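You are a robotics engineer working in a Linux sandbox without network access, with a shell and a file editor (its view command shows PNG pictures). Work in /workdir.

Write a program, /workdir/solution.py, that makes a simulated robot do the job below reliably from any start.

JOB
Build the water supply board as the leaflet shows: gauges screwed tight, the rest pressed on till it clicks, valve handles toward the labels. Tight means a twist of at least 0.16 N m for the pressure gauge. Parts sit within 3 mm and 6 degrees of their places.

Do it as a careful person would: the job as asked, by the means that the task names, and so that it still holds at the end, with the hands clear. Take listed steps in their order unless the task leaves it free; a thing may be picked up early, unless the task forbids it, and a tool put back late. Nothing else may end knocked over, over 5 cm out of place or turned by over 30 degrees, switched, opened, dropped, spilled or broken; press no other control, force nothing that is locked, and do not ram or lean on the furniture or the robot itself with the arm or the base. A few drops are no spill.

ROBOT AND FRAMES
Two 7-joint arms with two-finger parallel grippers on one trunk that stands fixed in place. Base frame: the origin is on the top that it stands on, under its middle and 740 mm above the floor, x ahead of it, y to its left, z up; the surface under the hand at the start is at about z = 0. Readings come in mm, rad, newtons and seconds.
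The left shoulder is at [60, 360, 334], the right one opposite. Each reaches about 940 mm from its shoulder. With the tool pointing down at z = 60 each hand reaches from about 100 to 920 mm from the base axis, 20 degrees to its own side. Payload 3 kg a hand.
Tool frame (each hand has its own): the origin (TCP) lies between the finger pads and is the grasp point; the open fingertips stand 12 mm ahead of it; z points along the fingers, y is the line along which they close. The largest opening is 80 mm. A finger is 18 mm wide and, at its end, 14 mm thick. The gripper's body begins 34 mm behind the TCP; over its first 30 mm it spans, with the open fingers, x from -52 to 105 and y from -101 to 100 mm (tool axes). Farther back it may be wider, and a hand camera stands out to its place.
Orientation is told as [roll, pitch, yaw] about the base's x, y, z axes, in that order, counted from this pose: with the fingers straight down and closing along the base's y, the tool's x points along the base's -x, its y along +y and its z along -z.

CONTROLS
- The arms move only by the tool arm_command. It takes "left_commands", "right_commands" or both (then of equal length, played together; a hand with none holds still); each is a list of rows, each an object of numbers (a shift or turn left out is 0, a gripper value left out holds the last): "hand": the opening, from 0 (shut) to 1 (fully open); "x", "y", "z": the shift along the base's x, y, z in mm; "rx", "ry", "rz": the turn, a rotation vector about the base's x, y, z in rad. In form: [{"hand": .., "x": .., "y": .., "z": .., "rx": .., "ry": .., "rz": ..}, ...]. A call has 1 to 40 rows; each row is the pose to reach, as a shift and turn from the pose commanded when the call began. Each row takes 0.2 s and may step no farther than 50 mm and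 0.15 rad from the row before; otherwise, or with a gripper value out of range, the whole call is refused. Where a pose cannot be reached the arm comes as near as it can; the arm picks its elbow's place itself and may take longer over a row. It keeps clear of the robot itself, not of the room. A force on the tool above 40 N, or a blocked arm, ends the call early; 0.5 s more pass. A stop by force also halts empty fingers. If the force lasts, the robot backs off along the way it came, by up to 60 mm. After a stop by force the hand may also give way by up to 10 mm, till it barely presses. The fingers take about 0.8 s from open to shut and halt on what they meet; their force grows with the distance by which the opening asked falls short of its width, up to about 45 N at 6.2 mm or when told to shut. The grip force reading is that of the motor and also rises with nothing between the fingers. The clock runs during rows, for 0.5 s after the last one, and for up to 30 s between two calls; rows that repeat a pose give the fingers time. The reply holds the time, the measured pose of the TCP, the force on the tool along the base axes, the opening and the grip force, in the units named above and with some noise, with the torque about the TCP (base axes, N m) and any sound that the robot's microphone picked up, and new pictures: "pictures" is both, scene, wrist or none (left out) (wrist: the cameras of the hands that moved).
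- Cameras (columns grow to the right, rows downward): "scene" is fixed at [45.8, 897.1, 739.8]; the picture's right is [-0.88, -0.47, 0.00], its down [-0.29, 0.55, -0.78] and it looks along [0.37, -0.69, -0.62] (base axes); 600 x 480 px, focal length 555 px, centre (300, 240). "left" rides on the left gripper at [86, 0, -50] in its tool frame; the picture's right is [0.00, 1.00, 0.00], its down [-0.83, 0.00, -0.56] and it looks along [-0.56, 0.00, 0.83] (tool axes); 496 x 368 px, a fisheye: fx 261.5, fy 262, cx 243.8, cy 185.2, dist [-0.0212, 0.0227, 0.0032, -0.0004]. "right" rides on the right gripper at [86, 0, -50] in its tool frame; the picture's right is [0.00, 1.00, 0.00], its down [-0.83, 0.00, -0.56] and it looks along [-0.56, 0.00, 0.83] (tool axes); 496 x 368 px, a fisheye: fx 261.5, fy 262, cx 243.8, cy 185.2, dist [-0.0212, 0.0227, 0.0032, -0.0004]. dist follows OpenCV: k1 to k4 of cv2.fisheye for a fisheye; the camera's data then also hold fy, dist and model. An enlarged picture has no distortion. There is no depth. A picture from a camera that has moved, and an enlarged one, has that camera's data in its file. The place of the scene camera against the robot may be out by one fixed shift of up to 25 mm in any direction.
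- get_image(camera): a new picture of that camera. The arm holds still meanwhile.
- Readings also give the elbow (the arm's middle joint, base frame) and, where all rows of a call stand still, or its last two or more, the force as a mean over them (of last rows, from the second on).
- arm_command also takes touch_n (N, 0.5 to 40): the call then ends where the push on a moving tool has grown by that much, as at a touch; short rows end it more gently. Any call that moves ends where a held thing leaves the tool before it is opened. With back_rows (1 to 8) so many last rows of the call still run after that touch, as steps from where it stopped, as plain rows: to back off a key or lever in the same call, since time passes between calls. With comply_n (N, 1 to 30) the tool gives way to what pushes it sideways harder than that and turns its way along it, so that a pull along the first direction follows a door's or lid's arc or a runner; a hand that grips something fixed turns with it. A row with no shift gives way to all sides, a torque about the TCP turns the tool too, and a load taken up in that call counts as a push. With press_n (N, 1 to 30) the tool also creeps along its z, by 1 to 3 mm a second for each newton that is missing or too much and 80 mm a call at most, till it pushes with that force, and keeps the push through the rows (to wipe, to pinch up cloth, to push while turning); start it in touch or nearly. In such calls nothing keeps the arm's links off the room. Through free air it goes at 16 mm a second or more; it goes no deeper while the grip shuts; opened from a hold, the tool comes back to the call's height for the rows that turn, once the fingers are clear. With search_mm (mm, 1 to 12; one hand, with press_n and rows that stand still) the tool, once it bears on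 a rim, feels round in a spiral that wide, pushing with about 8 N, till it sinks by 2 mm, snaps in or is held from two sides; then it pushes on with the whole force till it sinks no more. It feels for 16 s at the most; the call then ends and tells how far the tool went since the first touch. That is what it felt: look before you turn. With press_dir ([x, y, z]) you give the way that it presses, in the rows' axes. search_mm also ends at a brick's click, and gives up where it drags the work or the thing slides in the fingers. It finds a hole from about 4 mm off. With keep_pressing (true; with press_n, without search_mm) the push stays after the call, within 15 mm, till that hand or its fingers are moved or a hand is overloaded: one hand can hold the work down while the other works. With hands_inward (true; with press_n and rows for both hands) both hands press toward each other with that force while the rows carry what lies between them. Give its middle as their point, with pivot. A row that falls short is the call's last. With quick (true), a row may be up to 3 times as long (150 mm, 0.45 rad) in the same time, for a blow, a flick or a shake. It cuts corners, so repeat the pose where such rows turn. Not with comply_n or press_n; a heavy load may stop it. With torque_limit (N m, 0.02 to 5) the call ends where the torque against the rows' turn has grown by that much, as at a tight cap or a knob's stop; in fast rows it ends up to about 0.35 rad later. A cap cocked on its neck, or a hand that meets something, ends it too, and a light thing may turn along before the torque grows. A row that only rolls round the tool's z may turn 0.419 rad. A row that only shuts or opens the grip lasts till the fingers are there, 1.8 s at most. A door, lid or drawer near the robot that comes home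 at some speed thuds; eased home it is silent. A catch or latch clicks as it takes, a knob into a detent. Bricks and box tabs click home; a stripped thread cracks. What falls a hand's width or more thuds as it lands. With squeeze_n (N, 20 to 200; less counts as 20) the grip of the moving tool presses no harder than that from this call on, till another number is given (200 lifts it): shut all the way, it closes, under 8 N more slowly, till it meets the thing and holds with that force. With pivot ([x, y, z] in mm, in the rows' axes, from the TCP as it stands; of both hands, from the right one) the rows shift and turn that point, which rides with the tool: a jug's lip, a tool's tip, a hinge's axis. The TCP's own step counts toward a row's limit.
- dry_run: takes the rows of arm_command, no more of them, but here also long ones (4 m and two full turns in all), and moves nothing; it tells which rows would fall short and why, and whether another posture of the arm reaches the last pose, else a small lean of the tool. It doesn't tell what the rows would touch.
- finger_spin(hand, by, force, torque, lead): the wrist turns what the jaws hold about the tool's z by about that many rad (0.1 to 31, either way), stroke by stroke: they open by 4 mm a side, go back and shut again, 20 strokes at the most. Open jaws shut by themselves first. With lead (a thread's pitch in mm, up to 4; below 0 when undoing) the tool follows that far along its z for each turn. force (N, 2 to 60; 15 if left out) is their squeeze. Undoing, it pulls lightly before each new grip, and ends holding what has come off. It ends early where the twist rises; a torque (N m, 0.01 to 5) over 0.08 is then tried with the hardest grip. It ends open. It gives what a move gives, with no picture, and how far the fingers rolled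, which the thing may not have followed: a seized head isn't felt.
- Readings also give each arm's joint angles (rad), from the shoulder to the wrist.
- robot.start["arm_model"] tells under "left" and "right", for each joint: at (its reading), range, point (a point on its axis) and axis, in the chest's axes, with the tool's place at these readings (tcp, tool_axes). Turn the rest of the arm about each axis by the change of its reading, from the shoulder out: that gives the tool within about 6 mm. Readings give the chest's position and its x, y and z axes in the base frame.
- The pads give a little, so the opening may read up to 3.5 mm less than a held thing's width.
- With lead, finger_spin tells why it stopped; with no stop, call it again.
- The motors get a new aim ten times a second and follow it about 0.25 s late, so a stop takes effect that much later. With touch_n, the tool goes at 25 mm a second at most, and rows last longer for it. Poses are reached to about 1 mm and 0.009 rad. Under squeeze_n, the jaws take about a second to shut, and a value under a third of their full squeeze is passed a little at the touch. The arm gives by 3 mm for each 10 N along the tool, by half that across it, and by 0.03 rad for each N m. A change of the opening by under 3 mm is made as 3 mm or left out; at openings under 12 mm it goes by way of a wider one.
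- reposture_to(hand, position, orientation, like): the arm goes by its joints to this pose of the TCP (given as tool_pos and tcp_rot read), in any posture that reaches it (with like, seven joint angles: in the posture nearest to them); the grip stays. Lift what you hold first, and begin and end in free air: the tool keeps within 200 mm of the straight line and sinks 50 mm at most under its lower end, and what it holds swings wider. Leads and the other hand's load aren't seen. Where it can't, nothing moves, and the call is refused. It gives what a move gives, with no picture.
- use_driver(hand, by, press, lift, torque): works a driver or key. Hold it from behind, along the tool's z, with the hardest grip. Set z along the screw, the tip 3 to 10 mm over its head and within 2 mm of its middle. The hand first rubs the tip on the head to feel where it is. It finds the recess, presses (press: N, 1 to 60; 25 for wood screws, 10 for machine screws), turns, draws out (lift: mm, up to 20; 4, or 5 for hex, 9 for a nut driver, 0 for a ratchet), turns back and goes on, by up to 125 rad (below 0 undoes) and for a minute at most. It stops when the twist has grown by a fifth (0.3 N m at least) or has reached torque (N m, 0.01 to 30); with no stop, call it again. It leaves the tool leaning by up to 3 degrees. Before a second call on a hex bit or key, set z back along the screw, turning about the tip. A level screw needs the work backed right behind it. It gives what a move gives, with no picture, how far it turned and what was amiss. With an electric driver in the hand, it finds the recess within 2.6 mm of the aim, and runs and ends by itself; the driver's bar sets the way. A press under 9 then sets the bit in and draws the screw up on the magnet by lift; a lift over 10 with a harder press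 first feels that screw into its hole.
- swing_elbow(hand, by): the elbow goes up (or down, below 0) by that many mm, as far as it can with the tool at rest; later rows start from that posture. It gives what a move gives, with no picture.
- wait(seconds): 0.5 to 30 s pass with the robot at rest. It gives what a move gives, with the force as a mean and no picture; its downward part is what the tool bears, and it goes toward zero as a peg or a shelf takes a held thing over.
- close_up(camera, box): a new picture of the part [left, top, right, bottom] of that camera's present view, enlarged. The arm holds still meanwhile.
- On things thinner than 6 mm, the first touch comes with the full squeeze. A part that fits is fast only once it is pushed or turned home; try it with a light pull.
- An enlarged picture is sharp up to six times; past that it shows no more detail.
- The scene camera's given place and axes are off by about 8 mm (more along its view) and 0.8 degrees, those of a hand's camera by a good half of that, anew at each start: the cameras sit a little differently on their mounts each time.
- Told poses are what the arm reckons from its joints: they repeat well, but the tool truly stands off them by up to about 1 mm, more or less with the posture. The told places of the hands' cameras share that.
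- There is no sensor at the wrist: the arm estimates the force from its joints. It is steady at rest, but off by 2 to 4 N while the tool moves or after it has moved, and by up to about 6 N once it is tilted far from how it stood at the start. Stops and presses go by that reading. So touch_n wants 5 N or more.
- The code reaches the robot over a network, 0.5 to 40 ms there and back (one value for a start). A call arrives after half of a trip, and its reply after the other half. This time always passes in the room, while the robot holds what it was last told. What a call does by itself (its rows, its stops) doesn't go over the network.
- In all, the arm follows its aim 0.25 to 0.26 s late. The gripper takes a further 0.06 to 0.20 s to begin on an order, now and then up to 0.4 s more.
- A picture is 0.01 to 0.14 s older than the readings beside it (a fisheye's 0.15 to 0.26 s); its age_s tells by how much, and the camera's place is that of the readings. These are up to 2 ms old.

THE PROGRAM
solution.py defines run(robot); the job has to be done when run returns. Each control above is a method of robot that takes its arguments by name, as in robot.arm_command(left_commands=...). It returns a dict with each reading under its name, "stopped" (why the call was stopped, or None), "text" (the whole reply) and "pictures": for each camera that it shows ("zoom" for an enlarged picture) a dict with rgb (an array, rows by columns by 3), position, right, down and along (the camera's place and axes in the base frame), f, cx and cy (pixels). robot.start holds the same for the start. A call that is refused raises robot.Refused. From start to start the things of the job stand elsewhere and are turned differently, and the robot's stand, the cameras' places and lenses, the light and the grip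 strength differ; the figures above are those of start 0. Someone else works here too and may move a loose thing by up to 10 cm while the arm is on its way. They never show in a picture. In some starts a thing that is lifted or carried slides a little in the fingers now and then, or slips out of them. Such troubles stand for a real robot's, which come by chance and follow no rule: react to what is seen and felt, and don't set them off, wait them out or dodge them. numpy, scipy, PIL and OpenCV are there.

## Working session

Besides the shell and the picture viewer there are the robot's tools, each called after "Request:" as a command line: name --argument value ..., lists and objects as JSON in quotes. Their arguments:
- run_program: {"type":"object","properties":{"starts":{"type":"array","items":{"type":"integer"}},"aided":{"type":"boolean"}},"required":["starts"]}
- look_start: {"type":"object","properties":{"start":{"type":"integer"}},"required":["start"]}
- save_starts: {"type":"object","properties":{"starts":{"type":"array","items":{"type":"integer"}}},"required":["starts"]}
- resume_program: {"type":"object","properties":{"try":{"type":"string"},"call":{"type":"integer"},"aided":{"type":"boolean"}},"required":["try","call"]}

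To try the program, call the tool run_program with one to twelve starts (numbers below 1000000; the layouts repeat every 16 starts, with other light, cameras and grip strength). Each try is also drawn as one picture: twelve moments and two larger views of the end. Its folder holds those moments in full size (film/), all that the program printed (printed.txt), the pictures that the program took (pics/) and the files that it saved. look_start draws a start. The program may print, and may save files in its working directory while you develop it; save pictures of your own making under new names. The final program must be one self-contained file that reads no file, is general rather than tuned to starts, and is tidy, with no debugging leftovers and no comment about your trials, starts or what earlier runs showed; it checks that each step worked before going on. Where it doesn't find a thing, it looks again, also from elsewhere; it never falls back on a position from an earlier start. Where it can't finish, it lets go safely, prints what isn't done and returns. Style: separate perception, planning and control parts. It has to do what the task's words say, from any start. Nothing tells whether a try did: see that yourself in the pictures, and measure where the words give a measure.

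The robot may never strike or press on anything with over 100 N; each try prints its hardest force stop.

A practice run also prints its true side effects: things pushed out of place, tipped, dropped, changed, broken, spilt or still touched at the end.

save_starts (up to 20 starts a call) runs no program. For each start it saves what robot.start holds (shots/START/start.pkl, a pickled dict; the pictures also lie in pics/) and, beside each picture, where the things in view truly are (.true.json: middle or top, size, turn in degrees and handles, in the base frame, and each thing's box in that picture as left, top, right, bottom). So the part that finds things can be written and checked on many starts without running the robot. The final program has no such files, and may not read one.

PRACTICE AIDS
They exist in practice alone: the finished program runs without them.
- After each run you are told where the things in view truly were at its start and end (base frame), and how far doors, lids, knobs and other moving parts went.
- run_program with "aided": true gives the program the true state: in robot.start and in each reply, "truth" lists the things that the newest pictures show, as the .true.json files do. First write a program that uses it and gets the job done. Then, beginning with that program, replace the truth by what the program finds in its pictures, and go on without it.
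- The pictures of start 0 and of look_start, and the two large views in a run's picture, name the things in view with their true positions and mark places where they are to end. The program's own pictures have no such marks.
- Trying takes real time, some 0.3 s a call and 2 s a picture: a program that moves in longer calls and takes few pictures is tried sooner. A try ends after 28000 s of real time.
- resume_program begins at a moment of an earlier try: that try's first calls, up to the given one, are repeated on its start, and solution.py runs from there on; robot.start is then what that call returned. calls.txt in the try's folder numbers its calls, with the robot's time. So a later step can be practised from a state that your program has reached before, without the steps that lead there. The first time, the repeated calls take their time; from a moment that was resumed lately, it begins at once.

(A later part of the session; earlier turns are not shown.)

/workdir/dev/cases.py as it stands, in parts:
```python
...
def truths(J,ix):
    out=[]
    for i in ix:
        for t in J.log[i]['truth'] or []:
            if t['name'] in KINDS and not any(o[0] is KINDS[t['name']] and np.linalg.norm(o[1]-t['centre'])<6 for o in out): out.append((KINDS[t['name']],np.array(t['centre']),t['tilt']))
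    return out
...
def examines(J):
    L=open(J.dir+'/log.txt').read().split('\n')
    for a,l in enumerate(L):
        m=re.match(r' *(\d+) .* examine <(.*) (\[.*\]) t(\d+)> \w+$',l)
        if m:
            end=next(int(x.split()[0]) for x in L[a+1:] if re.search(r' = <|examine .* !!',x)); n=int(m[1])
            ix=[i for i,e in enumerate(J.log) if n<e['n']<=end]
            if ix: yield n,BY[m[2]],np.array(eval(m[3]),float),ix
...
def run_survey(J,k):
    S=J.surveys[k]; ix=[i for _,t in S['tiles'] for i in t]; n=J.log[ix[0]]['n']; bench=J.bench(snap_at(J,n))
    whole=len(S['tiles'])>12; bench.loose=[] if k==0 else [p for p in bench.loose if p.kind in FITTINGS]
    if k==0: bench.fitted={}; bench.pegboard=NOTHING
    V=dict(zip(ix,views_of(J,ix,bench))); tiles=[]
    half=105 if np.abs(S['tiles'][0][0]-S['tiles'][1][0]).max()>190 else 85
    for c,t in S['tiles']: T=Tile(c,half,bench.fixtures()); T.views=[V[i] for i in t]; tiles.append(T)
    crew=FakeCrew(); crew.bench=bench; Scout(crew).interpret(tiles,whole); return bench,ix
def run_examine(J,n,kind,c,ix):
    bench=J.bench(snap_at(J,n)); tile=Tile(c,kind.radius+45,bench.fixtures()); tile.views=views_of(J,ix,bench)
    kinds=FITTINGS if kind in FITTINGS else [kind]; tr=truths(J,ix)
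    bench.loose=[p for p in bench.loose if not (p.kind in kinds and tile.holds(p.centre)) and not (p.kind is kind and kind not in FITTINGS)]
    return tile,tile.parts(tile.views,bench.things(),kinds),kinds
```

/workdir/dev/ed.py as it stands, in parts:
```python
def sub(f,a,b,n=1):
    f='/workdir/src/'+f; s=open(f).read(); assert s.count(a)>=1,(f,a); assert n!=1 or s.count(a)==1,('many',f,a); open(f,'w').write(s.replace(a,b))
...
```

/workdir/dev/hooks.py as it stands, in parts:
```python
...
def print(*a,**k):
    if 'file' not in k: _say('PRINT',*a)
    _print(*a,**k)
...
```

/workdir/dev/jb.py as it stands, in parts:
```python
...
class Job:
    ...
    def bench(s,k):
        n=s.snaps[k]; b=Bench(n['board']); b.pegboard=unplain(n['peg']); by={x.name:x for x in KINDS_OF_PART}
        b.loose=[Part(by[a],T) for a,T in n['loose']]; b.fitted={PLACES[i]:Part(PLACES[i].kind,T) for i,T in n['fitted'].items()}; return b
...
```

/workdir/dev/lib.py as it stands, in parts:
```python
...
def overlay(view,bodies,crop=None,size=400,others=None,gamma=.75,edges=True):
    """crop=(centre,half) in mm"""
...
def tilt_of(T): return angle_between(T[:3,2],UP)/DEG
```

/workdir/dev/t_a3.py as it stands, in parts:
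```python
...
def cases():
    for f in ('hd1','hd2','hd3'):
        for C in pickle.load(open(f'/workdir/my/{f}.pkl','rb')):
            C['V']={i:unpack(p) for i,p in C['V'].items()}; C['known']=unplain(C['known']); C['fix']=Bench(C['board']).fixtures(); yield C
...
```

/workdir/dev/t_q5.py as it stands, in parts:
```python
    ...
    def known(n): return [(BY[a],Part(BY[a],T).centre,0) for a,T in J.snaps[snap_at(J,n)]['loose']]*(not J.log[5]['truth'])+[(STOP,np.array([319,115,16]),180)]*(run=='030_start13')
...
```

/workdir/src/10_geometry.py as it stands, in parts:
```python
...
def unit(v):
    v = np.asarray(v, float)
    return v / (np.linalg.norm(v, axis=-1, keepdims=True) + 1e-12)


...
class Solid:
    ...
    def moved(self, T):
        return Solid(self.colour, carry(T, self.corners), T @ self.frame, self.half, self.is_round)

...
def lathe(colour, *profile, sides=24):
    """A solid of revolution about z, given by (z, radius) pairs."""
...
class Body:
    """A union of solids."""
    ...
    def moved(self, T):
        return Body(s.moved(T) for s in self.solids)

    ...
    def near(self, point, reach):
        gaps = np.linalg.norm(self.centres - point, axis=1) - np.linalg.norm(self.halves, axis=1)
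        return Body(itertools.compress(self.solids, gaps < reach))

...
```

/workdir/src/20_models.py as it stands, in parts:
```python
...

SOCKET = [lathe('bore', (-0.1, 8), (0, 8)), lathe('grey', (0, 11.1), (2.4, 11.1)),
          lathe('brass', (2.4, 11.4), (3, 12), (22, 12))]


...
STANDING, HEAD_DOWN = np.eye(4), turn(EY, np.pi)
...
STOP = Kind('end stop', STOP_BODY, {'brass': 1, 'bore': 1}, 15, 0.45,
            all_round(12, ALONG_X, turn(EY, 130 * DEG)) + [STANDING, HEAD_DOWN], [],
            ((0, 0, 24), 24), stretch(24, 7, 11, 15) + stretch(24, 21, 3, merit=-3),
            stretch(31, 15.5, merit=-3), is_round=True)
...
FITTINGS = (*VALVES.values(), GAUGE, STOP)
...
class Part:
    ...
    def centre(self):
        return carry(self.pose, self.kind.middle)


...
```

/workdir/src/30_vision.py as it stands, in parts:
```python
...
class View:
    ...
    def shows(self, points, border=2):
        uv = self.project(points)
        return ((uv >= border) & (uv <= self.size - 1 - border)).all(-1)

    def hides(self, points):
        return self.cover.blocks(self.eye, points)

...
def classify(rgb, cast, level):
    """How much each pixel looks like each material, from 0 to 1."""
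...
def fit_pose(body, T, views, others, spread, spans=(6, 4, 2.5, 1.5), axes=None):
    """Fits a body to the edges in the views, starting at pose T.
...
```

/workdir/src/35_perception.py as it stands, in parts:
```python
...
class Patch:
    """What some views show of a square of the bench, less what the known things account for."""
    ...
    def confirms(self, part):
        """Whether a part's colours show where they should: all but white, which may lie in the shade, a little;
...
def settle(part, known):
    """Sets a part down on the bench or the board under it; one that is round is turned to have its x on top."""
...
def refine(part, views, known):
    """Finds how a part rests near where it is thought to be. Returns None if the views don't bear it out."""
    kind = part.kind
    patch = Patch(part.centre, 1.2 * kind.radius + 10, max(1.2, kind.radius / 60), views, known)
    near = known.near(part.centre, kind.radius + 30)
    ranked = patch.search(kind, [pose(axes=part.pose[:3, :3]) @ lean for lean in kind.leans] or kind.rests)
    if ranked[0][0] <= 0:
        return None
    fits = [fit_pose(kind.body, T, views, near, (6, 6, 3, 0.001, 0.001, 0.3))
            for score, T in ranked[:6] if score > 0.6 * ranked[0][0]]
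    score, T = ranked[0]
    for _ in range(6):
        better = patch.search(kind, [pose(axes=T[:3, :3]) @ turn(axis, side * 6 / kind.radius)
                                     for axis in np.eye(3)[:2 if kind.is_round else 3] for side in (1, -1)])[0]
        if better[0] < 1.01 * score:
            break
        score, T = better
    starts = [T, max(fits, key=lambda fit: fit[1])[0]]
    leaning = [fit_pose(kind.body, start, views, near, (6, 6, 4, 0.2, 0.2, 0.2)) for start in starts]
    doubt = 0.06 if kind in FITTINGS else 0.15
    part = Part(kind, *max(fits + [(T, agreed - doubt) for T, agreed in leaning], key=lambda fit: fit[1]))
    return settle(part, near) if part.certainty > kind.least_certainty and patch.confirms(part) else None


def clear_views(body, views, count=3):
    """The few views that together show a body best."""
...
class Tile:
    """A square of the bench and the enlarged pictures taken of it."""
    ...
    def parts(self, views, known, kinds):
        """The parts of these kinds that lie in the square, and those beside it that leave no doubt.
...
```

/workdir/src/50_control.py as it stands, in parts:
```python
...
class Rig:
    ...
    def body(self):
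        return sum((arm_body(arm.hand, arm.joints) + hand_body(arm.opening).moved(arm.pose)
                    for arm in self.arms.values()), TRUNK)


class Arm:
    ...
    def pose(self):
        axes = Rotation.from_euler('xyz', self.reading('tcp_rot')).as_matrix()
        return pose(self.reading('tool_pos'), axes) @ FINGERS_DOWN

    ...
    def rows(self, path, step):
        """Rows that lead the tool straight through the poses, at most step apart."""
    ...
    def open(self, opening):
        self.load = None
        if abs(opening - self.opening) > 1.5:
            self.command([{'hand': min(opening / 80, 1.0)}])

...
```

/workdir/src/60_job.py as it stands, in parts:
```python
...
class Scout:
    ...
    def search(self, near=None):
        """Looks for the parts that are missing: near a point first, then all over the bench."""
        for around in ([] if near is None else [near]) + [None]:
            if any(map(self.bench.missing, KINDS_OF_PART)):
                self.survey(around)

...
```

```bash
cd /workdir; export OMP_NUM_THREADS=1 OPENBLAS_NUM_THREADS=1; cat > dev/t_a4.py <<'E'
__name__='x'; exec(open('/workdir/dev/t_a3.py').read())
want=[int(a) for a in sys.argv[1:]]; rows=[]
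for k,C in enumerate(cases()):
    if k not in want: continue
    c=C['c']; V=C['V']; known=C['known']; views=list(V.values())
    rough=Part(STOP,pose(c)@HEAD_DOWN@pose(-STOP.middle)); best=clear_views(rough.body,views,3)
    T,cert=fit_pose(STOP.body,rough.pose,best,known.near(c,50),(6,6,3,.001,.001,.3)); row=[]
    for v in (best*3)[:3]:
        a=overlay(v,[],(c,28),170,gamma=1); b=overlay(v,[STOP.body.moved(T)],(c,28),170)
        cl=classify(a.astype(np.float32),v.calibration.cast,v.level)
        m=np.stack([cl['brass'],cl['brass'],cl['bore']],-1); 
        cv2.putText(a,f'{k} {cert:.2f}',(3,13),0,0.45,(255,255,0),1)
        row+= [a,b,(m*255).astype(np.uint8)]
    rows.append(np.hstack(row))
cv2.imwrite('/workdir/my/a4.png',np.vstack(rows)[...,::-1])
E
python dev/t_a4.py 2 4 9 13 19 24 27
```

```text
(no output)
```

View /workdir/my/a4.png

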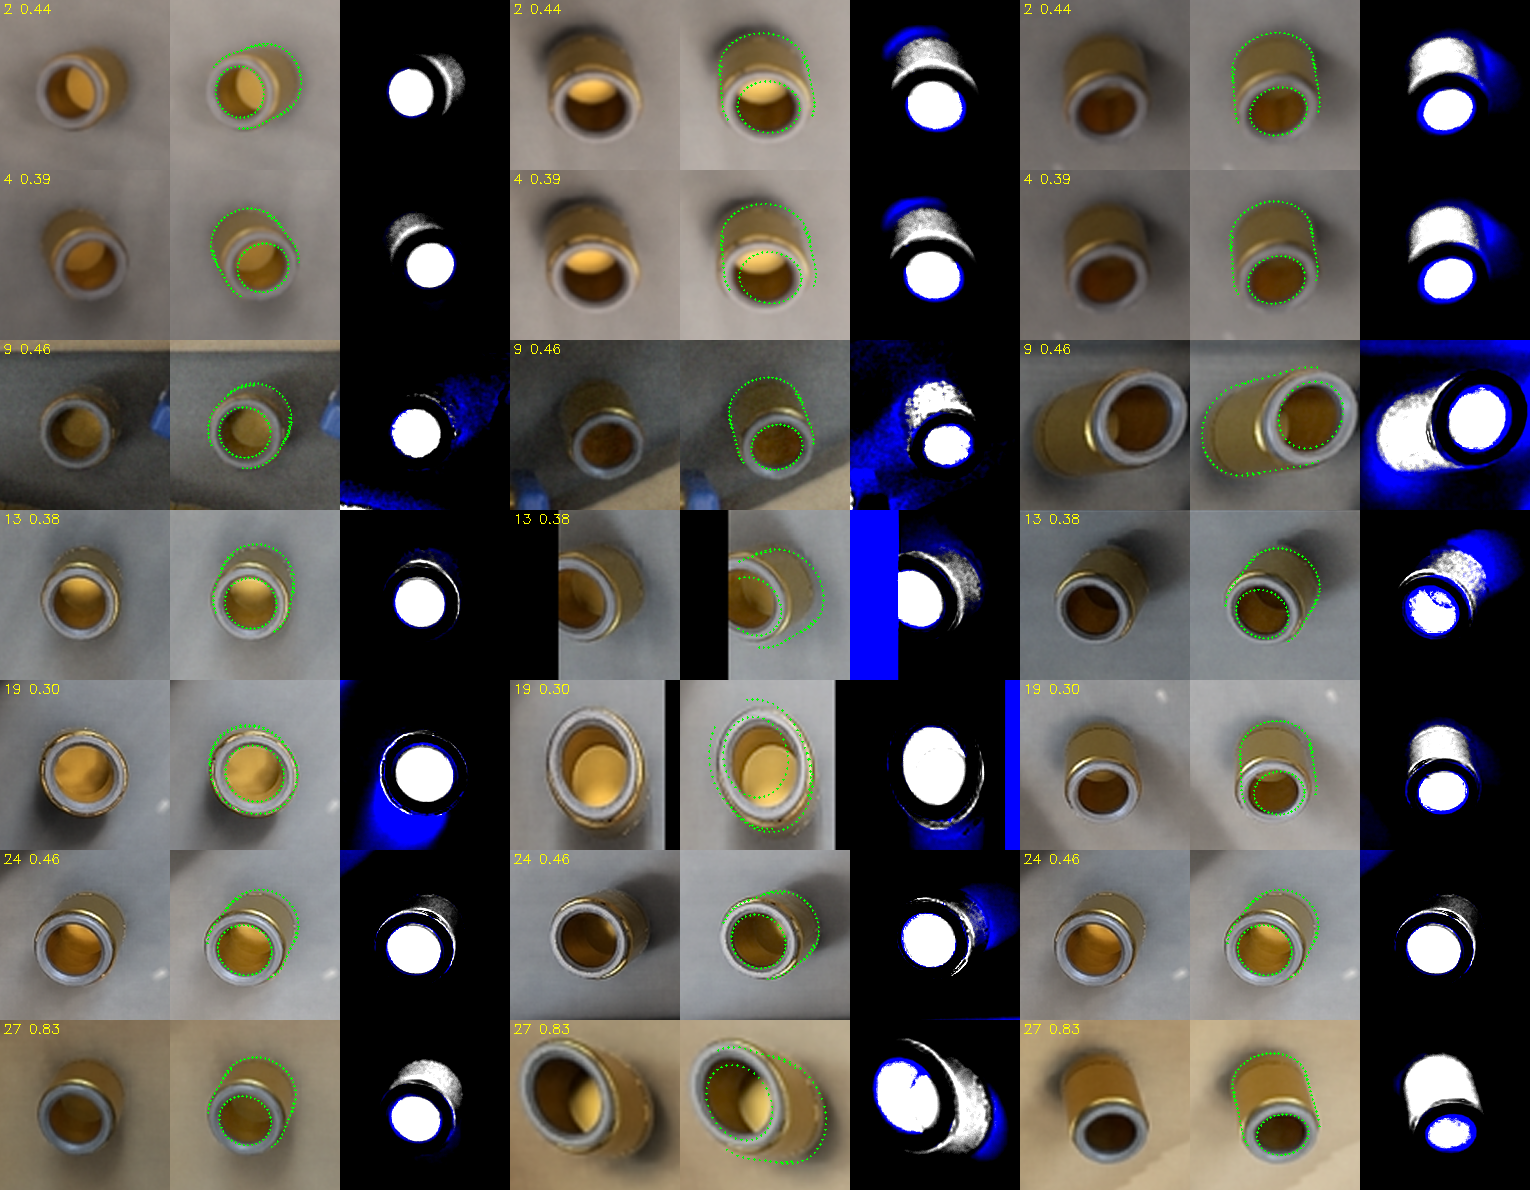

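```bash
cd /workdir; export OMP_NUM_THREADS=1 OPENBLAS_NUM_THREADS=1; cat > dev/t_a5.py <<'E'
__name__='x'; exec(open('/workdir/dev/t_a3.py').read())
for name,col in (('brass','brass'),('bore','bore')):
  MOUTH=Body([replace(SOCKET[0],colour=col),SOCKET[1]]); out=[]
  for k,C in enumerate(cases()):
    c=C['c']; V=C['V']; known=C['known']; views=list(V.values())
    rough=Part(STOP,pose(c)@HEAD_DOWN@pose(-STOP.middle)); best=clear_views(rough.body,views,3)
    p2=Patch(c+(3,-2,0),1.2*STOP.radius+10,1.2,best,known); s,T0=p2.search(STOP,[HEAD_DOWN])[0]
    T,cert=fit_pose(MOUTH,T0,best,known.near(c,50),(6,6,3,.001,.001,.001))
    out.append('%d:%.2f(%d)%s'%(k,cert,len(best),(Part(STOP,T).centre-c).round(1)))
  print(name,' '.join(out))
E
python dev/t_a5.py
```

```text
brass 0:0.53(3)[-0.3  0.9 -2. ] 1:0.78(3)[ 0.5  0.8 -2.4] 2:0.86(3)[-0.5  0.  -2.1] 3:0.76(3)[-0.6 -1.  -3.5] 4:0.76(3)[ 0.1 -0.4 -3.2] 5:0.83(3)[-0.6  0.2 -1.8] 6:0.82(3)[-0.7 -0.8 -2.1] 7:0.94(2)[-0.3 -0.2 -3. ] 8:0.80(2)[ 0.2 -0.3 -2.5] 9:0.88(3)[-0.  -1.  -0.8] 10:0.70(3)[-0.3 -2.9  0.3] 11:0.60(3)[ 0.6 -1.6  0.1] 12:0.66(3)[-0.8 -0.2 -1.5] 13:0.71(3)[ 1.  -0.4 -3.7] 14:0.74(3)[ 0.3  0.2 -1.7] 15:0.87(2)[-0.  -1.7 -2.5] 16:0.90(2)[ 0.1 -1.  -2.8] 17:0.92(2)[-0.2  0.1 -3.3] 18:0.39(2)[ 7.6  1.6 13.1] 19:0.66(3)[-0.3  1.4 -1.8] 20:0.55(3)[ 3.7  1.2 -0.1] 21:0.83(3)[1.3 0.6 4.9] 22:0.89(3)[ 0.7  1.3 -3.7] 23:0.76(3)[ 1.8  0.5 -0.7] 24:1.00(2)[-0.1  1.5 -3.9] 25:0.78(2)[-1.   0.3 -0.5] 26:0.73(3)[ 0.  -0.7 -2.6] 27:0.79(3)[ 0.4 -0.8 -0.3] 28:0.84(2)[-0.7 -0.7 -1.7] 29:0.66(3)[-0.1  0.3 -1.3] 30:0.46(2)[-0.1  1.7 -3.1]
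bore 0:0.73(3)[-1.  -0.3 -3.4] 1:1.00(3)[-0.1  0.6 -1.7] 2:0.97(3)[-0.1 -0.  -0.9] 3:0.97(3)[-0.1 -0.8 -2.3] 4:0.83(3)[ 0.2 -0.3 -1.5] 5:0.96(3)[-0.3 -0.4 -1.5] 6:0.99(3)[-0.3 -0.7 -1.2] 7:1.00(2)[-0.4 -0.1 -1.9] 8:1.00(2)[ 0.4 -0.9 -1.2] 9:0.98(3)[-0.  -1.5  0.1] 10:0.83(3)[-0.1 -2.6 -0.4] 11:0.71(3)[-0.2 -1.7  0.3] 12:0.97(3)[-0.6 -0.8 -1. ] 13:0.81(3)[ 0.9 -0.7 -2.3] 14:0.90(3)[ 0.4 -0.2 -1.5] 15:0.95(2)[-0.3 -1.8 -1.4] 16:0.98(2)[-0.1 -1.1 -1.8] 17:1.00(2)[ 0.1  0.1 -2.4] 18:0.40(2)[ 8.   2.7 11.3] 19:0.63(3)[ 0.1  1.1 -0.2] 20:0.62(3)[2.  1.1 1.1] 21:0.84(3)[1.4 0.5 5.6] 22:0.86(3)[ 1.1  1.2 -2.8] 23:0.83(3)[ 0.4  0.2 -0.5] 24:1.00(2)[-0.1  1.4 -3.5] 25:0.98(2)[-1.3 -0.   0.2] 26:0.89(3)[-1.1 -0.9 -1.3] 27:0.95(3)[ 0.8 -0.5 -0.2] 28:1.00(2)[-0.3 -0.8 -1.3] 29:0.81(3)[-0.3 -1.1 -1.7] 30:1.00(2)[ 0.1  0.  -1.8]
```

```bash
cd /workdir; export OMP_NUM_THREADS=1 OPENBLAS_NUM_THREADS=1; cat > /tmp/e.py <<'E'
exec(open('/workdir/dev/ed.py').read())
sub('35_perception.py','''    return settle(part, near) if part.certainty > kind.least_certainty and patch.confirms(part) else None
''','''    if part.certainty > kind.least_certainty and patch.confirms(part):
        return settle(part, near)
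    return find_upturned_stop(patch, views, near) if kind is STOP else None


def find_upturned_stop(patch, views, known):
    """An end stop on its head, or None. It is known by its mouth, as from above its wall only mirrors the bench."""
    score, T = patch.search(STOP, [HEAD_DOWN])[0]
    part = Part(STOP, *fit_pose(MOUTH, T, views, known, (6, 6, 3, 0.001, 0.001, 0.001)))
    return settle(part, known) if len(views) > 1 and score > STOP.least_score and part.certainty > 0.7 else None
''')
sub('20_models.py','''SOCKET = [lathe('bore', (-0.1, 8), (0, 8)), lathe('grey', (0, 11.1), (2.4, 11.1)),
          lathe('brass', (2.4, 11.4), (3, 12), (22, 12))]
''','''MOUTH = Body([lathe('bore', (-0.1, 8), (0, 8)), lathe('grey', (0, 11.1), (2.4, 11.1))])
SOCKET = MOUTH.solids + [lathe('brass', (2.4, 11.4), (3, 12), (22, 12))]
''')
E
python /tmp/e.py; python dev/t_a3.py | cut -c1-110
```

```text
0 040_start86 survey 608 [464.  10.  16.] | ['end stop t180 c0.53'] score 67 hd 67 cert 0.53 fine 162 rank 0 (
1 040_start86 survey 737 [464.  10.  16.] | ['end stop t180 c0.51'] score 79 hd 79 cert 0.52 fine 106 rank 0 (
2 040_start86 survey 1007 [141.   4.  16.] | [] score 40 hd 40 cert 0.44 fine 88 rank 0 (88) conf False
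3 040_start86 survey 1263 [141.   4.  16.] | ['end stop t177 c0.50'] score 50 hd 50 cert 0.49 fine 114 rank 0 
4 040_start86 survey 1548 [141.   4.  16.] | [] score 40 hd 40 cert 0.39 fine 80 rank 0 (80) conf False
5 040_start86 survey 1788 [141.   4.  16.] | [] score 42 hd 42 cert 0.46 fine 83 rank 0 (83) conf False
6 040_start86 survey 2037 [141.   4.  16.] | ['end stop t180 c0.50'] score 47 hd 47 cert 0.51 fine 117 rank 0 
7 040_start86 examine 777 [464.  10.  16.] | ['end stop t180 c0.56'] score 95 hd 95 cert 0.56 fine 135 rank 0 
8 040_start86 examine 808 [141.   4.  16.] | ['end stop t175 c0.59'] score 135 hd 135 cert 0.60 fine 194 rank 
9 040_start92 survey 1151 [469.  49.  16.] | [] score 34 hd 27 cert 0.46 fine 116 rank 0 (116) conf False
10 040_start92 survey 1295 [469.  49.  16.] | ['end stop t180 c0.46'] score 92 hd 50 cert 0.46 fine 130 rank 0
11 040_start92 survey 1334 [469.  49.  16.] | ['end stop t180 c0.70'] score 129 hd 129 cert 0.45 fine 129 rank
12 040_start92 survey 1496 [469.  49.  16.] | ['end stop t173 c0.55'] score 54 hd 54 cert 0.50 fine 107 rank 0
13 040_start92 survey 1794 [ 543. -283.   16.] | [] score 0 hd 0 cert 0.38 fine 63 rank 0 (63) conf False
14 040_start92 survey 2056 [ 543. -283.   16.] | ['end stop t180 c0.90'] score 106 hd 106 cert 0.46 fine 97 ra
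15 040_start92 examine 1323 [469.  49.  16.] | ['end stop t180 c0.95'] score 66 hd 66 cert 0.46 fine 110 rank 
16 040_start92 examine 1547 [469.  49.  16.] | ['end stop t180 c0.55'] score 70 hd 70 cert 0.49 fine 112 rank 
17 040_start92 examine 1582 [ 543. -283.   16.] | ['end stop t180 c0.50'] score 85 hd 85 cert 0.50 fine 121 ra
18 040_start92 examine 2109 [ 543. -283.   16.] | [] score 230 hd 176 cert 0.31 fine 252 rank 9 (190) conf Fal
19 040_start81 survey 441 [ 493. -267.   16.] | [] score 54 hd 54 cert 0.30 fine 78 rank 0 (78) conf False
20 040_start81 survey 568 [ 493. -267.   16.] | [] score 96 hd 96 cert 0.44 fine 153 rank 0 (153) conf True
21 040_start81 survey 736 [ 493. -267.   16.] | ['end stop t180 c0.84'] score 54 hd 54 cert 0.47 fine 82 rank 
22 040_start81 survey 851 [ 493. -267.   16.] | [] score 38 hd 38 cert 0.52 fine 120 rank 0 (120) conf True
23 040_start81 survey 1027 [ 493. -267.   16.] | ['end stop t180 c0.52'] score 92 hd 92 cert 0.52 fine 140 ran
24 040_start81 examine 1047 [ 493. -267.   16.] | [] score 24 hd 24 cert 0.46 fine 45 rank 0 (45) conf False
25 040_start81 examine 1240 [ 493. -267.   16.] | ['end stop t180 c0.60'] score 148 hd 148 cert 0.60 fine 201 
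26 034_start58 survey 420 [302. 131.  25.] | ['end stop t180 c0.83'] score 152 hd 152 cert 0.83 fine 153 rank 
27 034_start58 survey 509 [302. 131.  25.] | ['end stop t180 c0.83'] score 63 hd 63 cert 0.83 fine 156 rank 0 
28 034_start58 examine 525 [302. 131.  25.] | ['end stop t180 c0.92'] score 135 hd 135 cert 0.92 fine 174 rank
29 038_start83 survey 628 [337. 239.  25.] | ['end stop t180 c0.76'] score 105 hd 105 cert 0.75 fine 171 rank 
30 038_start83 examine 639 [337. 239.  25.] | ['end stop t180 c0.93'] score 195 hd 195 cert 0.94 fine 228 rank
21 31
```

```bash
cd /workdir; export OMP_NUM_THREADS=1 OPENBLAS_NUM_THREADS=1; cat > dev/t_a6.py <<'E'
__name__='x'; exec(open('/workdir/dev/t_a3.py').read())
want=[int(a) for a in sys.argv[1:]]
_s=Patch.search; _r=refine
def refine(part,views,known):
    r=_r(part,views,known); print('    refine',part.kind.name,part.centre.round(),'t%.0f'%tilt_of(part.pose),len(views),'->',r and (r.centre.round(),round(r.certainty,2))); return r
def search(self,kind,turns):
    r=_s(self,kind,turns)
    if sys._getframe(1).f_code.co_name=='find_parts' and kind is STOP: print('  search',round(r[0][0]),Part(kind,r[0][1]).centre.round())
    return r
Patch.search=search
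for k,C in enumerate(cases()):
    if k not in want: continue
    c=C['c']; V=C['V']; known=C['known']; tile=Tile(np.array(C['centre'],float),C['half'],C['fix']); tile.views=[V[i] for i in C['own']]
    print(k,c,C['centre'],len(tile.views),[bool(v.shows(c) and not v.hides(c[None])[0]) for v in tile.views],[round(np.degrees(np.arcsin(unit(v.eye-c)[2]))) for v in tile.views])
    tile.parts(list(V.values()),known,FITTINGS)
E
python dev/t_a6.py 2 4 5 9 19 20 22 24
```

```text
2 [141.   4.  16.] [45.04 -2.09 17.99] 4 [True, True, True, True] [62, 69, 60, 66]
    refine blue valve [183. 133.  16.] t94 3 -> (array([176., 128.,  15.]), np.float64(0.78))
    refine gauge [ 193. -135.   20.] t50 3 -> None
  search 30 [-10.  35.  12.]
    refine end stop [-10.  35.  12.] t90 2 -> None
  search 16 [13. 45. 26.]
    refine end stop [13. 45. 26.] t130 3 -> None
  search 7 [40. 35. 32.]
4 [141.   4.  16.] [45.04 -2.09 17.99] 4 [True, True, True, True] [62, 70, 60, 66]
    refine blue valve [183. 133.  16.] t94 3 -> (array([176., 128.,  15.]), np.float64(0.75))
    refine gauge [ 185. -115.   22.] t0 3 -> None
    refine gauge [ 143. -147.   27.] t0 3 -> None
  search 31 [-12.  35.  12.]
    refine end stop [-12.  35.  12.] t90 2 -> None
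  search 13 [13. 43. 26.]
5 [141.   4.  16.] [45.04 -2.09 17.99] 4 [True, True, True, True] [62, 70, 60, 66]
    refine blue valve [183. 133.  16.] t94 3 -> (array([176., 129.,  15.]), np.float64(0.81))
    refine gauge [ 185. -115.   22.] t0 3 -> None
    refine gauge [ 143. -147.   27.] t0 3 -> None
  search 32 [-12.  35.  12.]
    refine end stop [-12.  35.  12.] t90 2 -> None
  search 18 [13. 45. 26.]
    refine end stop [13. 45. 26.] t130 3 -> None
  search 6 [40. 35. 32.]
9 [469.  49.  16.] [534.57  94.04  17.99] 2 [True, True] [78, 62]
    refine blue valve [467.  94.  32.] t94 3 -> (array([464.,  97.,  22.]), np.float64(0.75))
    refine gauge [517.  42.  24.] t90 3 -> None
    refine gauge [525.  69.  24.] t90 3 -> None
    refine gauge [465. -43.  22.] t0 3 -> None
    refine gauge [527.  22.  24.] t90 3 -> None
  search 423 [510.  22.  17.]
    refine end stop [510.  22.  17.] t90 3 -> None
  search 161 [522.  52.  16.]
    refine end stop [522.  52.  16.] t130 3 -> None
  search 58 [540. 137.  16.]
    refine end stop [540. 137.  16.] t130 3 -> None
  search 41 [540. 112.  16.]
    refine end stop [540. 112.  16.] t130 3 -> None
  search 40 [537.  82.  16.]
    refine end stop [537.  82.  16.] t130 3 -> None
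  search 32 [387.  -3.  21.]
    refine end stop [387.  -3.  21.] t130 3 -> None
19 [ 493. -267.   16.] [ 535.22 -282.72   17.95] 2 [True, True] [84, 60]
    refine gauge [ 538. -230.   40.] t90 3 -> None
  search 55 [ 493. -265.   16.]
    refine end stop [ 493. -265.   16.] t180 3 -> None
  search 43 [ 543. -285.   32.]
    refine end stop [ 543. -285.   32.] t130 3 -> None
  search 40 [ 540. -260.   32.]
    refine end stop [ 540. -260.   32.] t130 3 -> None
  search 38 [ 540. -233.   32.]
    refine end stop [ 540. -233.   32.] t130 3 -> None
  search 38 [ 540. -205.   32.]
    refine end stop [ 540. -205.   32.] t130 3 -> None
  search 21 [ 543. -178.   32.]
    refine end stop [ 543. -178.   32.] t130 3 -> None
20 [ 493. -267.   16.] [ 471.76 -207.49   17.95] 2 [True, True] [87, 54]
    refine blue valve [ 474. -100.   21.] t94 2 -> (array([ 471., -102.,   21.]), np.float64(0.61))
    refine gauge [ 324. -292.   36.] t50 3 -> None
  search 99 [ 489. -260.   32.]
    refine end stop [ 489. -260.   32.] t180 3 -> None
  search 43 [ 542. -260.   32.]
    refine end stop [ 542. -260.   32.] t130 3 -> None
  search 31 [ 324. -282.   32.]
    refine end stop [ 324. -282.   32.] t130 3 -> None
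  search 28 [ 379. -170.   16.]
    refine end stop [ 379. -170.   16.] t130 3 -> None
  search 27 [ 542. -237.   32.]
    refine end stop [ 542. -237.   32.] t130 3 -> None
  search 27 [ 544. -287.   32.]
    refine end stop [ 544. -287.   32.] t130 3 -> None
22 [ 493. -267.   16.] [ 535.22 -282.72   17.95] 2 [True, True] [72, 67]
    refine red valve [ 505. -180.   16.] t94 3 -> (array([ 506., -181.,   15.]), np.float64(0.85))
  search 74 [ 543. -290.   16.]
    refine end stop [ 543. -290.   16.] t130 3 -> None
  search 46 [ 538. -270.   16.]
    refine end stop [ 538. -270.   16.] t130 3 -> None
  search 39 [ 545. -253.   12.]
    refine end stop [ 545. -253.   12.] t90 3 -> None
  search 12 [ 548. -303.   17.]
24 [ 493. -267.   16.] [ 529. -198.   22.] 2 [True, True] [71, 69]
    refine blue valve [466. -93.  16.] t94 2 -> (array([471., -98.,  19.]), np.float64(0.82))
    refine gauge [ 529. -196.   22.] t180 2 -> (array([ 528., -196.,   22.]), np.float64(0.63))
    refine gauge [ 459. -300.   22.] t0 1 -> None
  search 69 [ 542. -273.   16.]
    refine end stop [ 542. -273.   16.] t130 2 -> None
  search 65 [ 532. -226.   32.]
    refine end stop [ 532. -226.   32.] t130 2 -> None
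  search 26 [ 469. -106.   12.]
    refine end stop [ 469. -106.   12.] t90 2 -> None
  search 22 [ 544. -283.   12.]
  search 13 [ 539. -266.   16.]
```

```bash
cd /workdir; export OMP_NUM_THREADS=1 OPENBLAS_NUM_THREADS=1; cat > dev/t_a7.py <<'E'
# mouth certainties of rejected stop candidates, against the truth
import sys; exec(open('/workdir/dev/cases.py').read())
REC=[]
def find_upturned_stop(patch, views, known):
    score, T = patch.search(STOP, [HEAD_DOWN])[0]
    part = Part(STOP, *fit_pose(MOUTH, T, views, known, (6, 6, 3, 0.001, 0.001, 0.001)))
    REC.append((score,part.certainty,len(views),part.centre)); return None
for run in sys.argv[1:]:
    J=Job(run); allr=[]
    def flush(ix,what):
        tr=truths(J,ix)
        for s,c,n,x in REC:
            near=min(tr,key=lambda t:np.linalg.norm(t[1]-x)) if tr else None
            true=near and near[0] is STOP and near[2]>160 and np.linalg.norm(near[1]-x)<10
            allr.append(c)
            if c>0.5 and s>15: print(run,what,'TRUE' if true else 'false','s%.0f c%.2f n%d'%(s,c,n),x.round(),near and (near[0].name,near[1].round(),near[2]),flush=True)
        REC.clear()
    for k in range(min(3,len(J.surveys))):
        if len(J.surveys[k]['tiles'])>1: _,ix=run_survey(J,k); flush(ix,'survey%d'%k)
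    for n,kind,c,ix in list(examines(J))[:16]:
        run_examine(J,n,kind,c,ix); flush(ix,'ex%d'%n)
    print(run,len(allr),'candidates',flush=True)
E
(timeout 560 python dev/t_a7.py 038_start80 038_start82 038_start83 038_start84 038_start85 038_start87 038_start88 038_start89 > my/a7a.txt 2>&1 & timeout 560 python dev/t_a7.py 038_start90 038_start91 038_start93 038_start95 037_start59 037_start62 037_start56 037_start40 > my/a7b.txt 2>&1; wait); cat my/a7a.txt my/a7b.txt
```

```text
038_start80 63 candidates
038_start82 110 candidates
038_start83 133 candidates
038_start90 74 candidates
038_start91 ex671 false s17 c0.52 n2 [399. 100.  17.] ('gauge', array([386., 113.,  89.]), 0)
038_start91 87 candidates
038_start93 82 candidates
```

```bash
cd /workdir; export OMP_NUM_THREADS=1 OPENBLAS_NUM_THREADS=1; sed -i 's/part.certainty > 0.7 else None/part.certainty > 0.6 else None/' src/35_perception.py; cat dev/j2.sh; (bash dev/j2.sh > my/j2_out.txt 2>&1 &) ; sed -n 1,400p src/40_planning.py
```

```text
cd /workdir; export OMP_NUM_THREADS=1 OPENBLAS_NUM_THREADS=1; (timeout 570 python dev/t_j2.py 0 1 2 3 4 5 6 7 > my/ga.txt 2>&1 & timeout 570 python dev/t_j2.py 8 9 10 11 12 13 14 15 > my/gb.txt 2>&1; wait); cat my/ga.txt my/gb.txt | cut -c1-250


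# ======================================================================================================
# Planning
# ======================================================================================================

class Bench:
    """What is known of the workplace."""

    def __init__(self, board):
        self.board = board
        self.pegboard = NOTHING
        self.loose = []
        self.fitted = {}

    def seat(self, place):
        return self.board @ shift(ROW_X[place.row], 0, CLIP_FLOOR) @ place.seat

    def missing(self, kind):
        """How many parts of a kind are still needed and not yet found."""
        needed = sum(place.kind is kind and place not in self.fitted for place in PLACES)
        return max(0, needed - sum(part.kind is kind for part in self.loose))

    def furniture(self):
        return (LEAFLET + NEXT_BENCH).moved(self.board)

    def fixtures(self):
        return self.furniture() + TRUNK

    def things(self, but=()):
        """All that lies on the bench."""
        parts = [part for part in [*self.fitted.values(), *self.loose] if part not in but]
        return sum((part.body for part in parts), (BOARD_BASE + BOARD_LABELS).moved(self.board) + self.pegboard)

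    def obstacles(self, but=()):
        return self.things(but) + self.furniture() + BENCH_TOP.moved(self.board)

    def to_edge(self, points):
        """How far each point is inside the bench's edge."""
        flat = carry(inverse(self.board), points)[..., :2]
        return np.minimum(flat - BENCH_LOW, BENCH_HIGH - flat).min(-1)

    def hazard(self, points):
        """How likely a part that falls from each point is to tumble off the bench, from 0 to about 1."""
        return np.exp(-self.to_edge(points).clip(-30) / (points[..., 2].clip(30) ** 1.5 / 11))

    def finished(self):
        """The parts as they will stand on the finished board."""
        return sum((place.kind.body.moved(self.seat(place)) for place in PLACES), NOTHING)

    def grid(self, pitch, border):
        """Points spread over the bench top."""
        xs, ys = (np.linspace(low + border, high - border, int(round((high - low - 2 * border) / pitch)) + 1)
                  for low, high in zip(BENCH_LOW, BENCH_HIGH))
        return carry(self.board, np.array([(x, y, 0) for y in ys for x in xs]))


JOINT_WEIGHT = np.array([1.2, 1.2, 0.8, 0.8, 0.5, 0.5, 0.3])
HOME = np.array([0.0, -0.45, 0.0, 2.2, 0.0, 1.35, 0.0])
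PARKED = np.array([0.45, -0.3, -1.3, 1.9, 0.0, 1.44, 0.0])
ROOM_LOW, ROOM_HIGH = np.array([-330, -880, 0]), np.array([950, 880, 1150])
MARGIN = 12
# What an arm carries counts as one more of its links.
LOAD = BALL_LINKS.max() + 1


def joint_distance(a, b):
    return np.linalg.norm((a - b) * JOINT_WEIGHT, axis=-1)


def binding(joints):
    """How near a posture is to those that the robot shuns: the forearm on its side, with the wrist straight or the
    elbow folded."""
    straight, folded = ramp(np.abs(joints[..., 5]), 0.7, 0.4), ramp(joints[..., 3], 2.7, 2.86)
    return ramp(np.abs(np.sin(joints[..., 4])), 0.65, 0.85) * np.maximum(straight, folded)


def locking(joints):
    """How near a posture is to the one in which the shoulder can't give way: upright, with the upper arm twisted."""
    lean = np.maximum(2 * joints[..., 1], -joints[..., 1])
    return ramp(np.hypot(lean, np.cos(joints[..., 2])), 0.98, 0.6)


def strain(joints):
    """How awkward a posture is: joints near their ends, or the elbow and the forearm twisted."""
    twisted = 0.25 * joints[..., 2] ** 2 + 0.1 * joints[..., 4] ** 2
    return (0.15 / (to_end(joints) + 0.02)).sum(-1) + twisted + binding(joints)


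@dataclass
class Way:
    """Poses for the tool to go straight through, and the posture in which the arm starts on them."""
    poses: list
    posture: np.ndarray
    cost: float


class Space:
    """The room of one arm while the other rests. In transit all of the arm stays above the floor height."""

    def __init__(self, hand, bench, obstacles, other_joints=PARKED, floor=68):
        self.hand, self.bench, self.floor = hand, bench, floor
        solids = (obstacles + MAST + FEET[OTHER[hand]]).solids
        self.tall = Body(s for s in solids if s.corners[:, 2].max() > floor)
        self.low = Body(s for s in solids if floor / 2 < s.corners[:, 2].max() <= floor)
        self.other = ball_centres(OTHER[hand], other_joints)
        self.load, self.middle = np.zeros((0, 3)), None

    def beside(self, other_joints):
        space = copy.copy(self)
        space.other = ball_centres(OTHER[self.hand], other_joints)
        return space

    def carrying(self, kind, grasp):
        space = copy.copy(self)
        space.load, space.middle = (carry(inverse(grasp.local), points) for points in (kind.samples, kind.middle))
        return space

    def room(self, joints, in_transit=True):
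        """For each posture, the least distance from the arm to anything; at work, the hand doesn't count."""
        centres = np.concatenate([ball_centres(self.hand, joints), carry(tool_pose(self.hand, joints), self.load)], 1)
        radii, links = np.r_[BALL_RADII, [10] * len(self.load)], np.r_[BALL_LINKS, [LOAD] * len(self.load)]
        chosen = links <= (LOAD if in_transit else 7)
        centres, radii, links = centres[:, chosen], radii[chosen], links[chosen]
        gaps = np.minimum((centres - ROOM_LOW).min(-1), (ROOM_HIGH - centres).min(-1))
        floor = self.floor - MARGIN if in_transit else self.floor / 2 - MARGIN
        gaps[:, links > 2] = np.minimum(gaps, centres[..., 2] - floor)[:, links > 2]
        for mine, body in ((links > 0, self.tall), (links > 4, FEET[self.hand]),
                           (links > 7, COLUMNS) if in_transit else (links > 2, self.low)):
            gaps[:, mine] = np.minimum(gaps[:, mine], body.distance(centres[:, mine], 120))
        for mine, theirs, their_radii in ((links > 6, centres[:, links <= 3], radii[links <= 3]),
                                          (links == LOAD, centres[:, links <= 6], radii[links <= 6]),
                                          (links > 2, self.other[None], BALL_RADII)):
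            apart = np.linalg.norm(centres[:, mine, None] - theirs[:, None], axis=-1) - their_radii
            gaps[:, mine] = np.minimum(gaps[:, mine], apart.min(-1))
        return (gaps - radii).min(1)

    def load_at(self, joints):
        return carry(tool_pose(self.hand, joints), self.middle)

    def lowered(self, joints, ends, along, chance):
        """The postures, changed to hold the load low between the ends, and more or less toward the bench's middle."""
        start, goal = self.load_at(ends)
        targets = start + along * (goal - start)
        targets += chance.uniform(0, 0.6, along.shape) ** 2 * (self.bench.board[:3, 3] - targets)
        targets += chance.normal(0, 50, targets.shape)
        targets[:, 2] = self.floor + 25 + chance.exponential(60, len(targets))
        for _ in range(5):
            at = self.load_at(joints)
            slope = np.stack([self.load_at(joints + 0.01 * step) - at for step in np.eye(7)], -1) / 0.01
            joints = joints + np.einsum('nij,nj->ni', np.linalg.pinv(slope), targets - at).clip(-0.3, 0.3)
        return joints

    def step_costs(self, nodes):
        """The cost of the step between each two postures: its length, and what a slip on the way would risk."""
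        costs = joint_distance(nodes[:, None], nodes) + 0.2
        if self.middle is not None:
            line = self.load_at(np.linspace(nodes[:, None], nodes, 7))
            hazards = self.bench.hazard((line[1:] + line[:-1]) / 2)
            lengths = np.linalg.norm(np.diff(line, axis=0), axis=-1) + 10 * costs
            costs += (hazards * lengths).sum(0) / 15
        return costs

    def reach(self, poses, near, from_transit=True):
        """The best way for the tool to go straight through the poses, or None."""
        options = postures(self.hand, poses[0])
        if len(options):
            options = options[self.room(options, from_transit) > (MARGIN if from_transit else MARGIN / 2)]
        if not len(options):
            return None
        latest, cost = options, strain(options)
        for T in poses[1:]:
            further = postures(self.hand, T, 144)
            if not len(further):
                return None
            steps = joint_distance(latest[:, None], further)
            latest = further[steps.argmin(1)]
            blocked = (steps.min(1) > 0.8) | (self.room(latest, in_transit=False) < MARGIN / 2)
            cost = cost + strain(latest) / len(poses) + 100 * blocked
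        cost = np.where(cost < 10, cost + 3 * locking(latest) + joint_distance(options, near), np.inf)
        return Way(poses, options[cost.argmin()], cost.min()) if cost.min() < np.inf else None

    def route(self, start, goal, chance, direct=True):
        """Postures to pass through, the goal last, or None."""
        ends = np.array([start, goal])
        tight = self.room(ends) - 2

        def free(a, b):
            steps = np.linspace(a, b, int(joint_distance(a, b) / 0.03) + 3)
            margin = (tight + 40 * joint_distance(steps[:, None], ends)).min(1).clip(None, MARGIN)
            return (self.room(steps) > margin).all()

        if direct and self.middle is None and free(start, goal):
            return [goal]
        for scatter in (0.15, 0.3, 0.45, 0.6):
            along, homeward = chance.uniform(-0.3, 1.3, (250, 1)).clip(0, 1), chance.uniform(0, 1, (250, 1))
            vias = start + along * (goal - start)
            vias += homeward * (HOME - vias) * (0.5, 1, 1, 1, 1, 1, 0) + chance.normal(0, scatter, vias.shape)
            if self.middle is not None:
                low = np.arange(250) % 5 > 0
                vias[low] = self.lowered(vias[low], ends, along[low], chance)
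            vias = vias.clip(JOINT_LOW + 0.15, JOINT_HIGH - 0.15)
            vias = vias[(self.room(vias) > 2 * MARGIN) & (binding(vias) < 0.7)]
            nodes = np.concatenate([ends, vias[:45 if self.middle is None else 80]])
            costs = self.step_costs(nodes)
            costs[0, 1] *= direct
            way = shortest_way(nodes, costs, free)
            if way:
                return way
        return None


def shortest_way(nodes, costs, free):
    """The nodes that lead most cheaply from the first to the second, in steps that are free; or None."""
    checked = set()
    for _ in range(200):
        before = dijkstra(costs, indices=0, return_predecessors=True)[1]
        if before[1] < 0:
            break
        way = [1]
        while way[0]:
            way.insert(0, before[way[0]])
        for a, b in zip(way, way[1:]):
            if (a, b) not in checked and not free(nodes[a], nodes[b]):
                costs[a, b] = costs[b, a] = 0
                break
            checked.add((a, b))
        else:
            return list(nodes[way[1:]])
    return None


def plan_look(space, near, points, distance, blockers, earlier=(), azimuths=range(0, 360, 30), elevations=(56, 72)):
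    """A posture from which the hand's camera sees the points, from another side than the earlier eyes did."""
    target, options = points.mean(0), []
    for azimuth, elevation in itertools.product(azimuths, elevations):
        level = carry(turn(UP, azimuth * DEG), EX)
        outward = level * np.cos(elevation * DEG) + UP * np.sin(elevation * DEG)
        eye = target + distance * outward
        if eye[0] < 70:
            continue
        apart = min([angle_between(outward, other - target) for other in earlier], default=np.pi)
        fault = 12 * blockers.blocks(eye, points).mean() + 8 * ramp(apart, 55 * DEG, 10 * DEG)
        for roll in (0, 50, -50):
            camera = pose(eye, axes_from(-outward, np.cross(level, UP))) @ turn(UP, roll * DEG)
            options.append((fault + abs(roll) / 100, camera @ inverse(CAMERA_MOUNT)))
    best = (np.inf, None)
    for fault, T in sorted(options, key=lambda option: option[0]):
        way = space.reach([T], near) if fault + 1 < best[0] else None
        if way and fault + way.cost < best[0]:
            best = (fault + way.cost, way.posture)
    return best[1]


@dataclass(eq=False)
class Grasp:
    """The tool's pose in a part's frame, the point that the fingers shut on and the width that they find there.

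    The fingers come down turned by the skew, and as a rule turn the part straight as they shut. In a rough grasp
    the part may settle any way.
    """
    local: np.ndarray
    point: tuple
    width: float
    upright: bool = False
    merit: float = 0.0
    spare: float = 12.0
    skew: float = 0.0
    rough: bool = False

    @property
    def opening(self):
        return self.width + self.spare + 24 * abs(self.skew)

    def admits(self, width):
        """Whether fingers that have shut to this width hold the part."""
        if self.rough:
            return 8 < width < self.opening - 3
        return -3.5 < width - self.width < 3.5 + 24 * abs(self.skew)

    def tool(self, part):
        T = part.pose @ self.local
        if not self.skew:
            return T
        pivot = carry(part.pose, self.point)
        return pose(pivot) @ turn(UP, self.skew) @ pose(-pivot) @ T


@lru_cache(maxsize=None)
def hand_skin(opening):
    """Points on the fingers, and on the rest of the hand."""
    solids = hand_body(opening).solids
    return Body(solids[:4]).skin(6), Body(solids[4:]).skin(14)


def clearance(poses, points, obstacles, reach):
    """For each pose, the least distance from the points to the obstacles; below zero it is only rough."""
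    room = obstacles.distance(carry(poses, points[::11]), reach).min(1)
    room[room > 0] = obstacles.distance(carry(poses[room > 0], points), reach).min(1)
    return room


def hand_room(poses, opening, obstacles):
    """For each tool pose, the least distance to the obstacles from the fingers and from the rest of the hand."""
    rooms = [clearance(poses.reshape(-1, 4, 4), points, obstacles, 15) for points in hand_skin(round(opening))]
    return np.reshape(rooms, (2, *poses.shape[:-2]))


def upright_grasps(kind):
    """The grasps from above by which a part can be fitted.

    Those are best that show the camera a valve's handle. On a header the hand may lean, to give the arm room.
    """
    point, width = kind.upright
    yaws, leans = (range(-165, 181, 15), [0]) if kind in FITTINGS else ((0, 180), (0, 20, -20))
    return [Grasp(pose(point) @ turn(EY, lean * DEG) @ turn(UP, (yaw + 180) * DEG) @ FINGERS_DOWN, point, width, True,
                  10.0 - abs(lean) / 7 - (0 if kind.is_round else abs(yaw) / 90)) for yaw in yaws for lean in leans]


@lru_cache(maxsize=64)
def side_grasps(kind, up):
    """All other grasps that come down steeply enough on a part, in whose frame the vertical is up.

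    For a header those are far the best by which it can be set upright.
    """
    angles = np.arange(0, 360, 7.5) * DEG
    rays = np.stack([np.cos(angles), np.sin(angles), 0 * angles], 1)
    across = [(np.cross(UP, ray), ray * np.sin(lean) + UP * np.cos(lean))
              for ray in rays[::2] for lean in angles[:25:2]]
    along = [(UP, ray) for ray in rays]
    grasps = []
    for holds, ways in ((kind.grips, across), (kind.pinches, along)):
        ways = [(closing, outward) for closing, outward in ways
                if outward @ up > np.cos(50 * DEG) and abs(closing @ up) < np.sin(33 * DEG)]
        for (point, width, merit), (closing, outward), flip, rise in itertools.product(
                holds, ways, (1, -1), (3.5, 7, 10)):
            local = pose(point + rise * outward, axes_from(-outward, flip * np.cross(outward, closing)))
            merit -= 0.035 * rise ** 2 + 3 * angle_between(outward, up) + 4 * abs(closing @ up)
            merit -= 15 * (kind not in FITTINGS and outward[2] < np.cos(50 * DEG))
            grasps.append(Grasp(local, point, width, merit=merit))
    return grasps


def cramped_grasps(part, obstacles):
    """Grasps for a lying part in a tight spot, found by varying those that leave the most room for their lean."""
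    chance, up = np.random.default_rng(0), unit(part.pose[2, :3] * (1, 1, 0))
    low, high = np.array([(-55 * DEG, 55 * DEG), (-28 * DEG, 28 * DEG), (3, 10), (-5, 5)]).T
    holds = [(hold, UP) for hold in part.kind.grips] + [(hold, np.cross(up, UP)) for hold in part.kind.pinches]
    for ((point, width, _), across), flip in itertools.product(holds, (1, -1)):
        level = pose(point, axes_from(-up, flip * across))
        guesses = chance.uniform(low, high, (300, 4))
        for _ in range(6):
            grasps = [Grasp(level @ turn(EY, lean) @ shift(aside, 0, -rise), point, width, skew=skew,
                            merit=-4 * abs(skew) - 0.2 * rise) for lean, skew, rise, aside in guesses]
            fingers, rest = hand_room(np.array([grasp.tool(part) for grasp in grasps]), width + 15, obstacles)
            merits = np.minimum(np.minimum(fingers + 2, rest), 6) + [0.3 * grasp.merit for grasp in grasps]
            order = np.argsort(-merits)
            best = order[np.sort(np.unique(np.round(guesses[order, 0] / (3 * DEG)), return_index=True)[1])][:10]
            if merits[best[0]] < -12:
                break
            scatter = chance.normal(0, 0.07, (len(best), 15, 4)) * (high - low)
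            guesses = np.r_[guesses[best], (guesses[best, None] + scatter).reshape(-1, 4).clip(low, high)]
        yield from (grasps[k] for k in best)


def between_pads(tools, points, border):
    """For each tool pose, where the points begin and end that lie between the pads, with a border round these."""
    x, y, z = np.moveaxis(carry(np.linalg.inv(tools), points), -1, 0)
    between = (np.abs(x) < 9 + border) & (np.abs(z - 3) < 8 + border)
    return y.min(1, where=between, initial=99), y.max(1, where=between, initial=-99)


def rough_grasps(part, obstacles):
    """Grasps on whatever can be reached of a part, which serve only to get it out of a tight spot.

    They are found by varying, for each attitude of the hand, the one that best combines room with a sound hold:
    level, near the middle and not where the part tapers.
    """
    chance, skin, fingers = np.random.default_rng(0), part.body.skin(4), hand_skin(0)[0][::3]
    extent = np.array([part.kind.radius - 8, part.kind.radius - 8, 15, np.pi, 25 * DEG, 50 * DEG])
    guesses = chance.uniform(-extent, extent, (2500, 6))
    for _ in range(8):
        attitudes = Rotation.from_euler('ZXY', guesses[:, 3:]).as_matrix()
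        tools = np.array(list(map(pose, part.centre + 5 * UP + guesses[:, :3], attitudes))) @ FINGERS_DOWN
        (low, high), (lower, higher) = between_pads(tools, skin, -2), between_pads(tools, skin, 3)
        tools[:, :3, 3] += tools[:, :3, 1] * (low + high)[:, None] / 2
        widths, tapers = high - low, (higher - lower - high + low) / 10
        holding = (widths > 10) & (widths < 69) & (tapers < 0.6)
        guesses, tools, widths, tapers = (values[holding] for values in (guesses, tools, widths, tapers))
        opened = fingers + np.sign(fingers) * EY * (widths[:, None, None] / 2 + 5)
        room = np.minimum(obstacles.distance(carry(tools, opened), 3).min(1) + 2,
                          clearance(tools, hand_skin(0)[1], obstacles, 5))
        merits = -6 * tapers - np.linalg.norm(tools[:, :3, 3] - part.centre, axis=1) / 4 - 5 * np.abs(tools[:, 2, 1])
        order = np.argsort(-room - 0.3 * merits)
        classes = np.round(guesses[order][:, (3, 5)] / (20 * DEG, 25 * DEG))
        best = guesses[order[np.sort(np.unique(classes, axis=0, return_index=True)[1])][:60]]
        scatter = chance.normal(0, extent * (0.12, 0.12, 0.15, 0.025, 0.15, 0.08), (len(best), 12, 6))
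        guesses = np.r_[best, (best[:, None] + scatter).reshape(-1, 6).clip(-extent, extent)]
    holds = inverse(part.pose) @ tools
    return [Grasp(holds[k], tuple(holds[k, :3, 3]), 2 * round(widths[k] / 2), merit=merits[k], rough=True)
```

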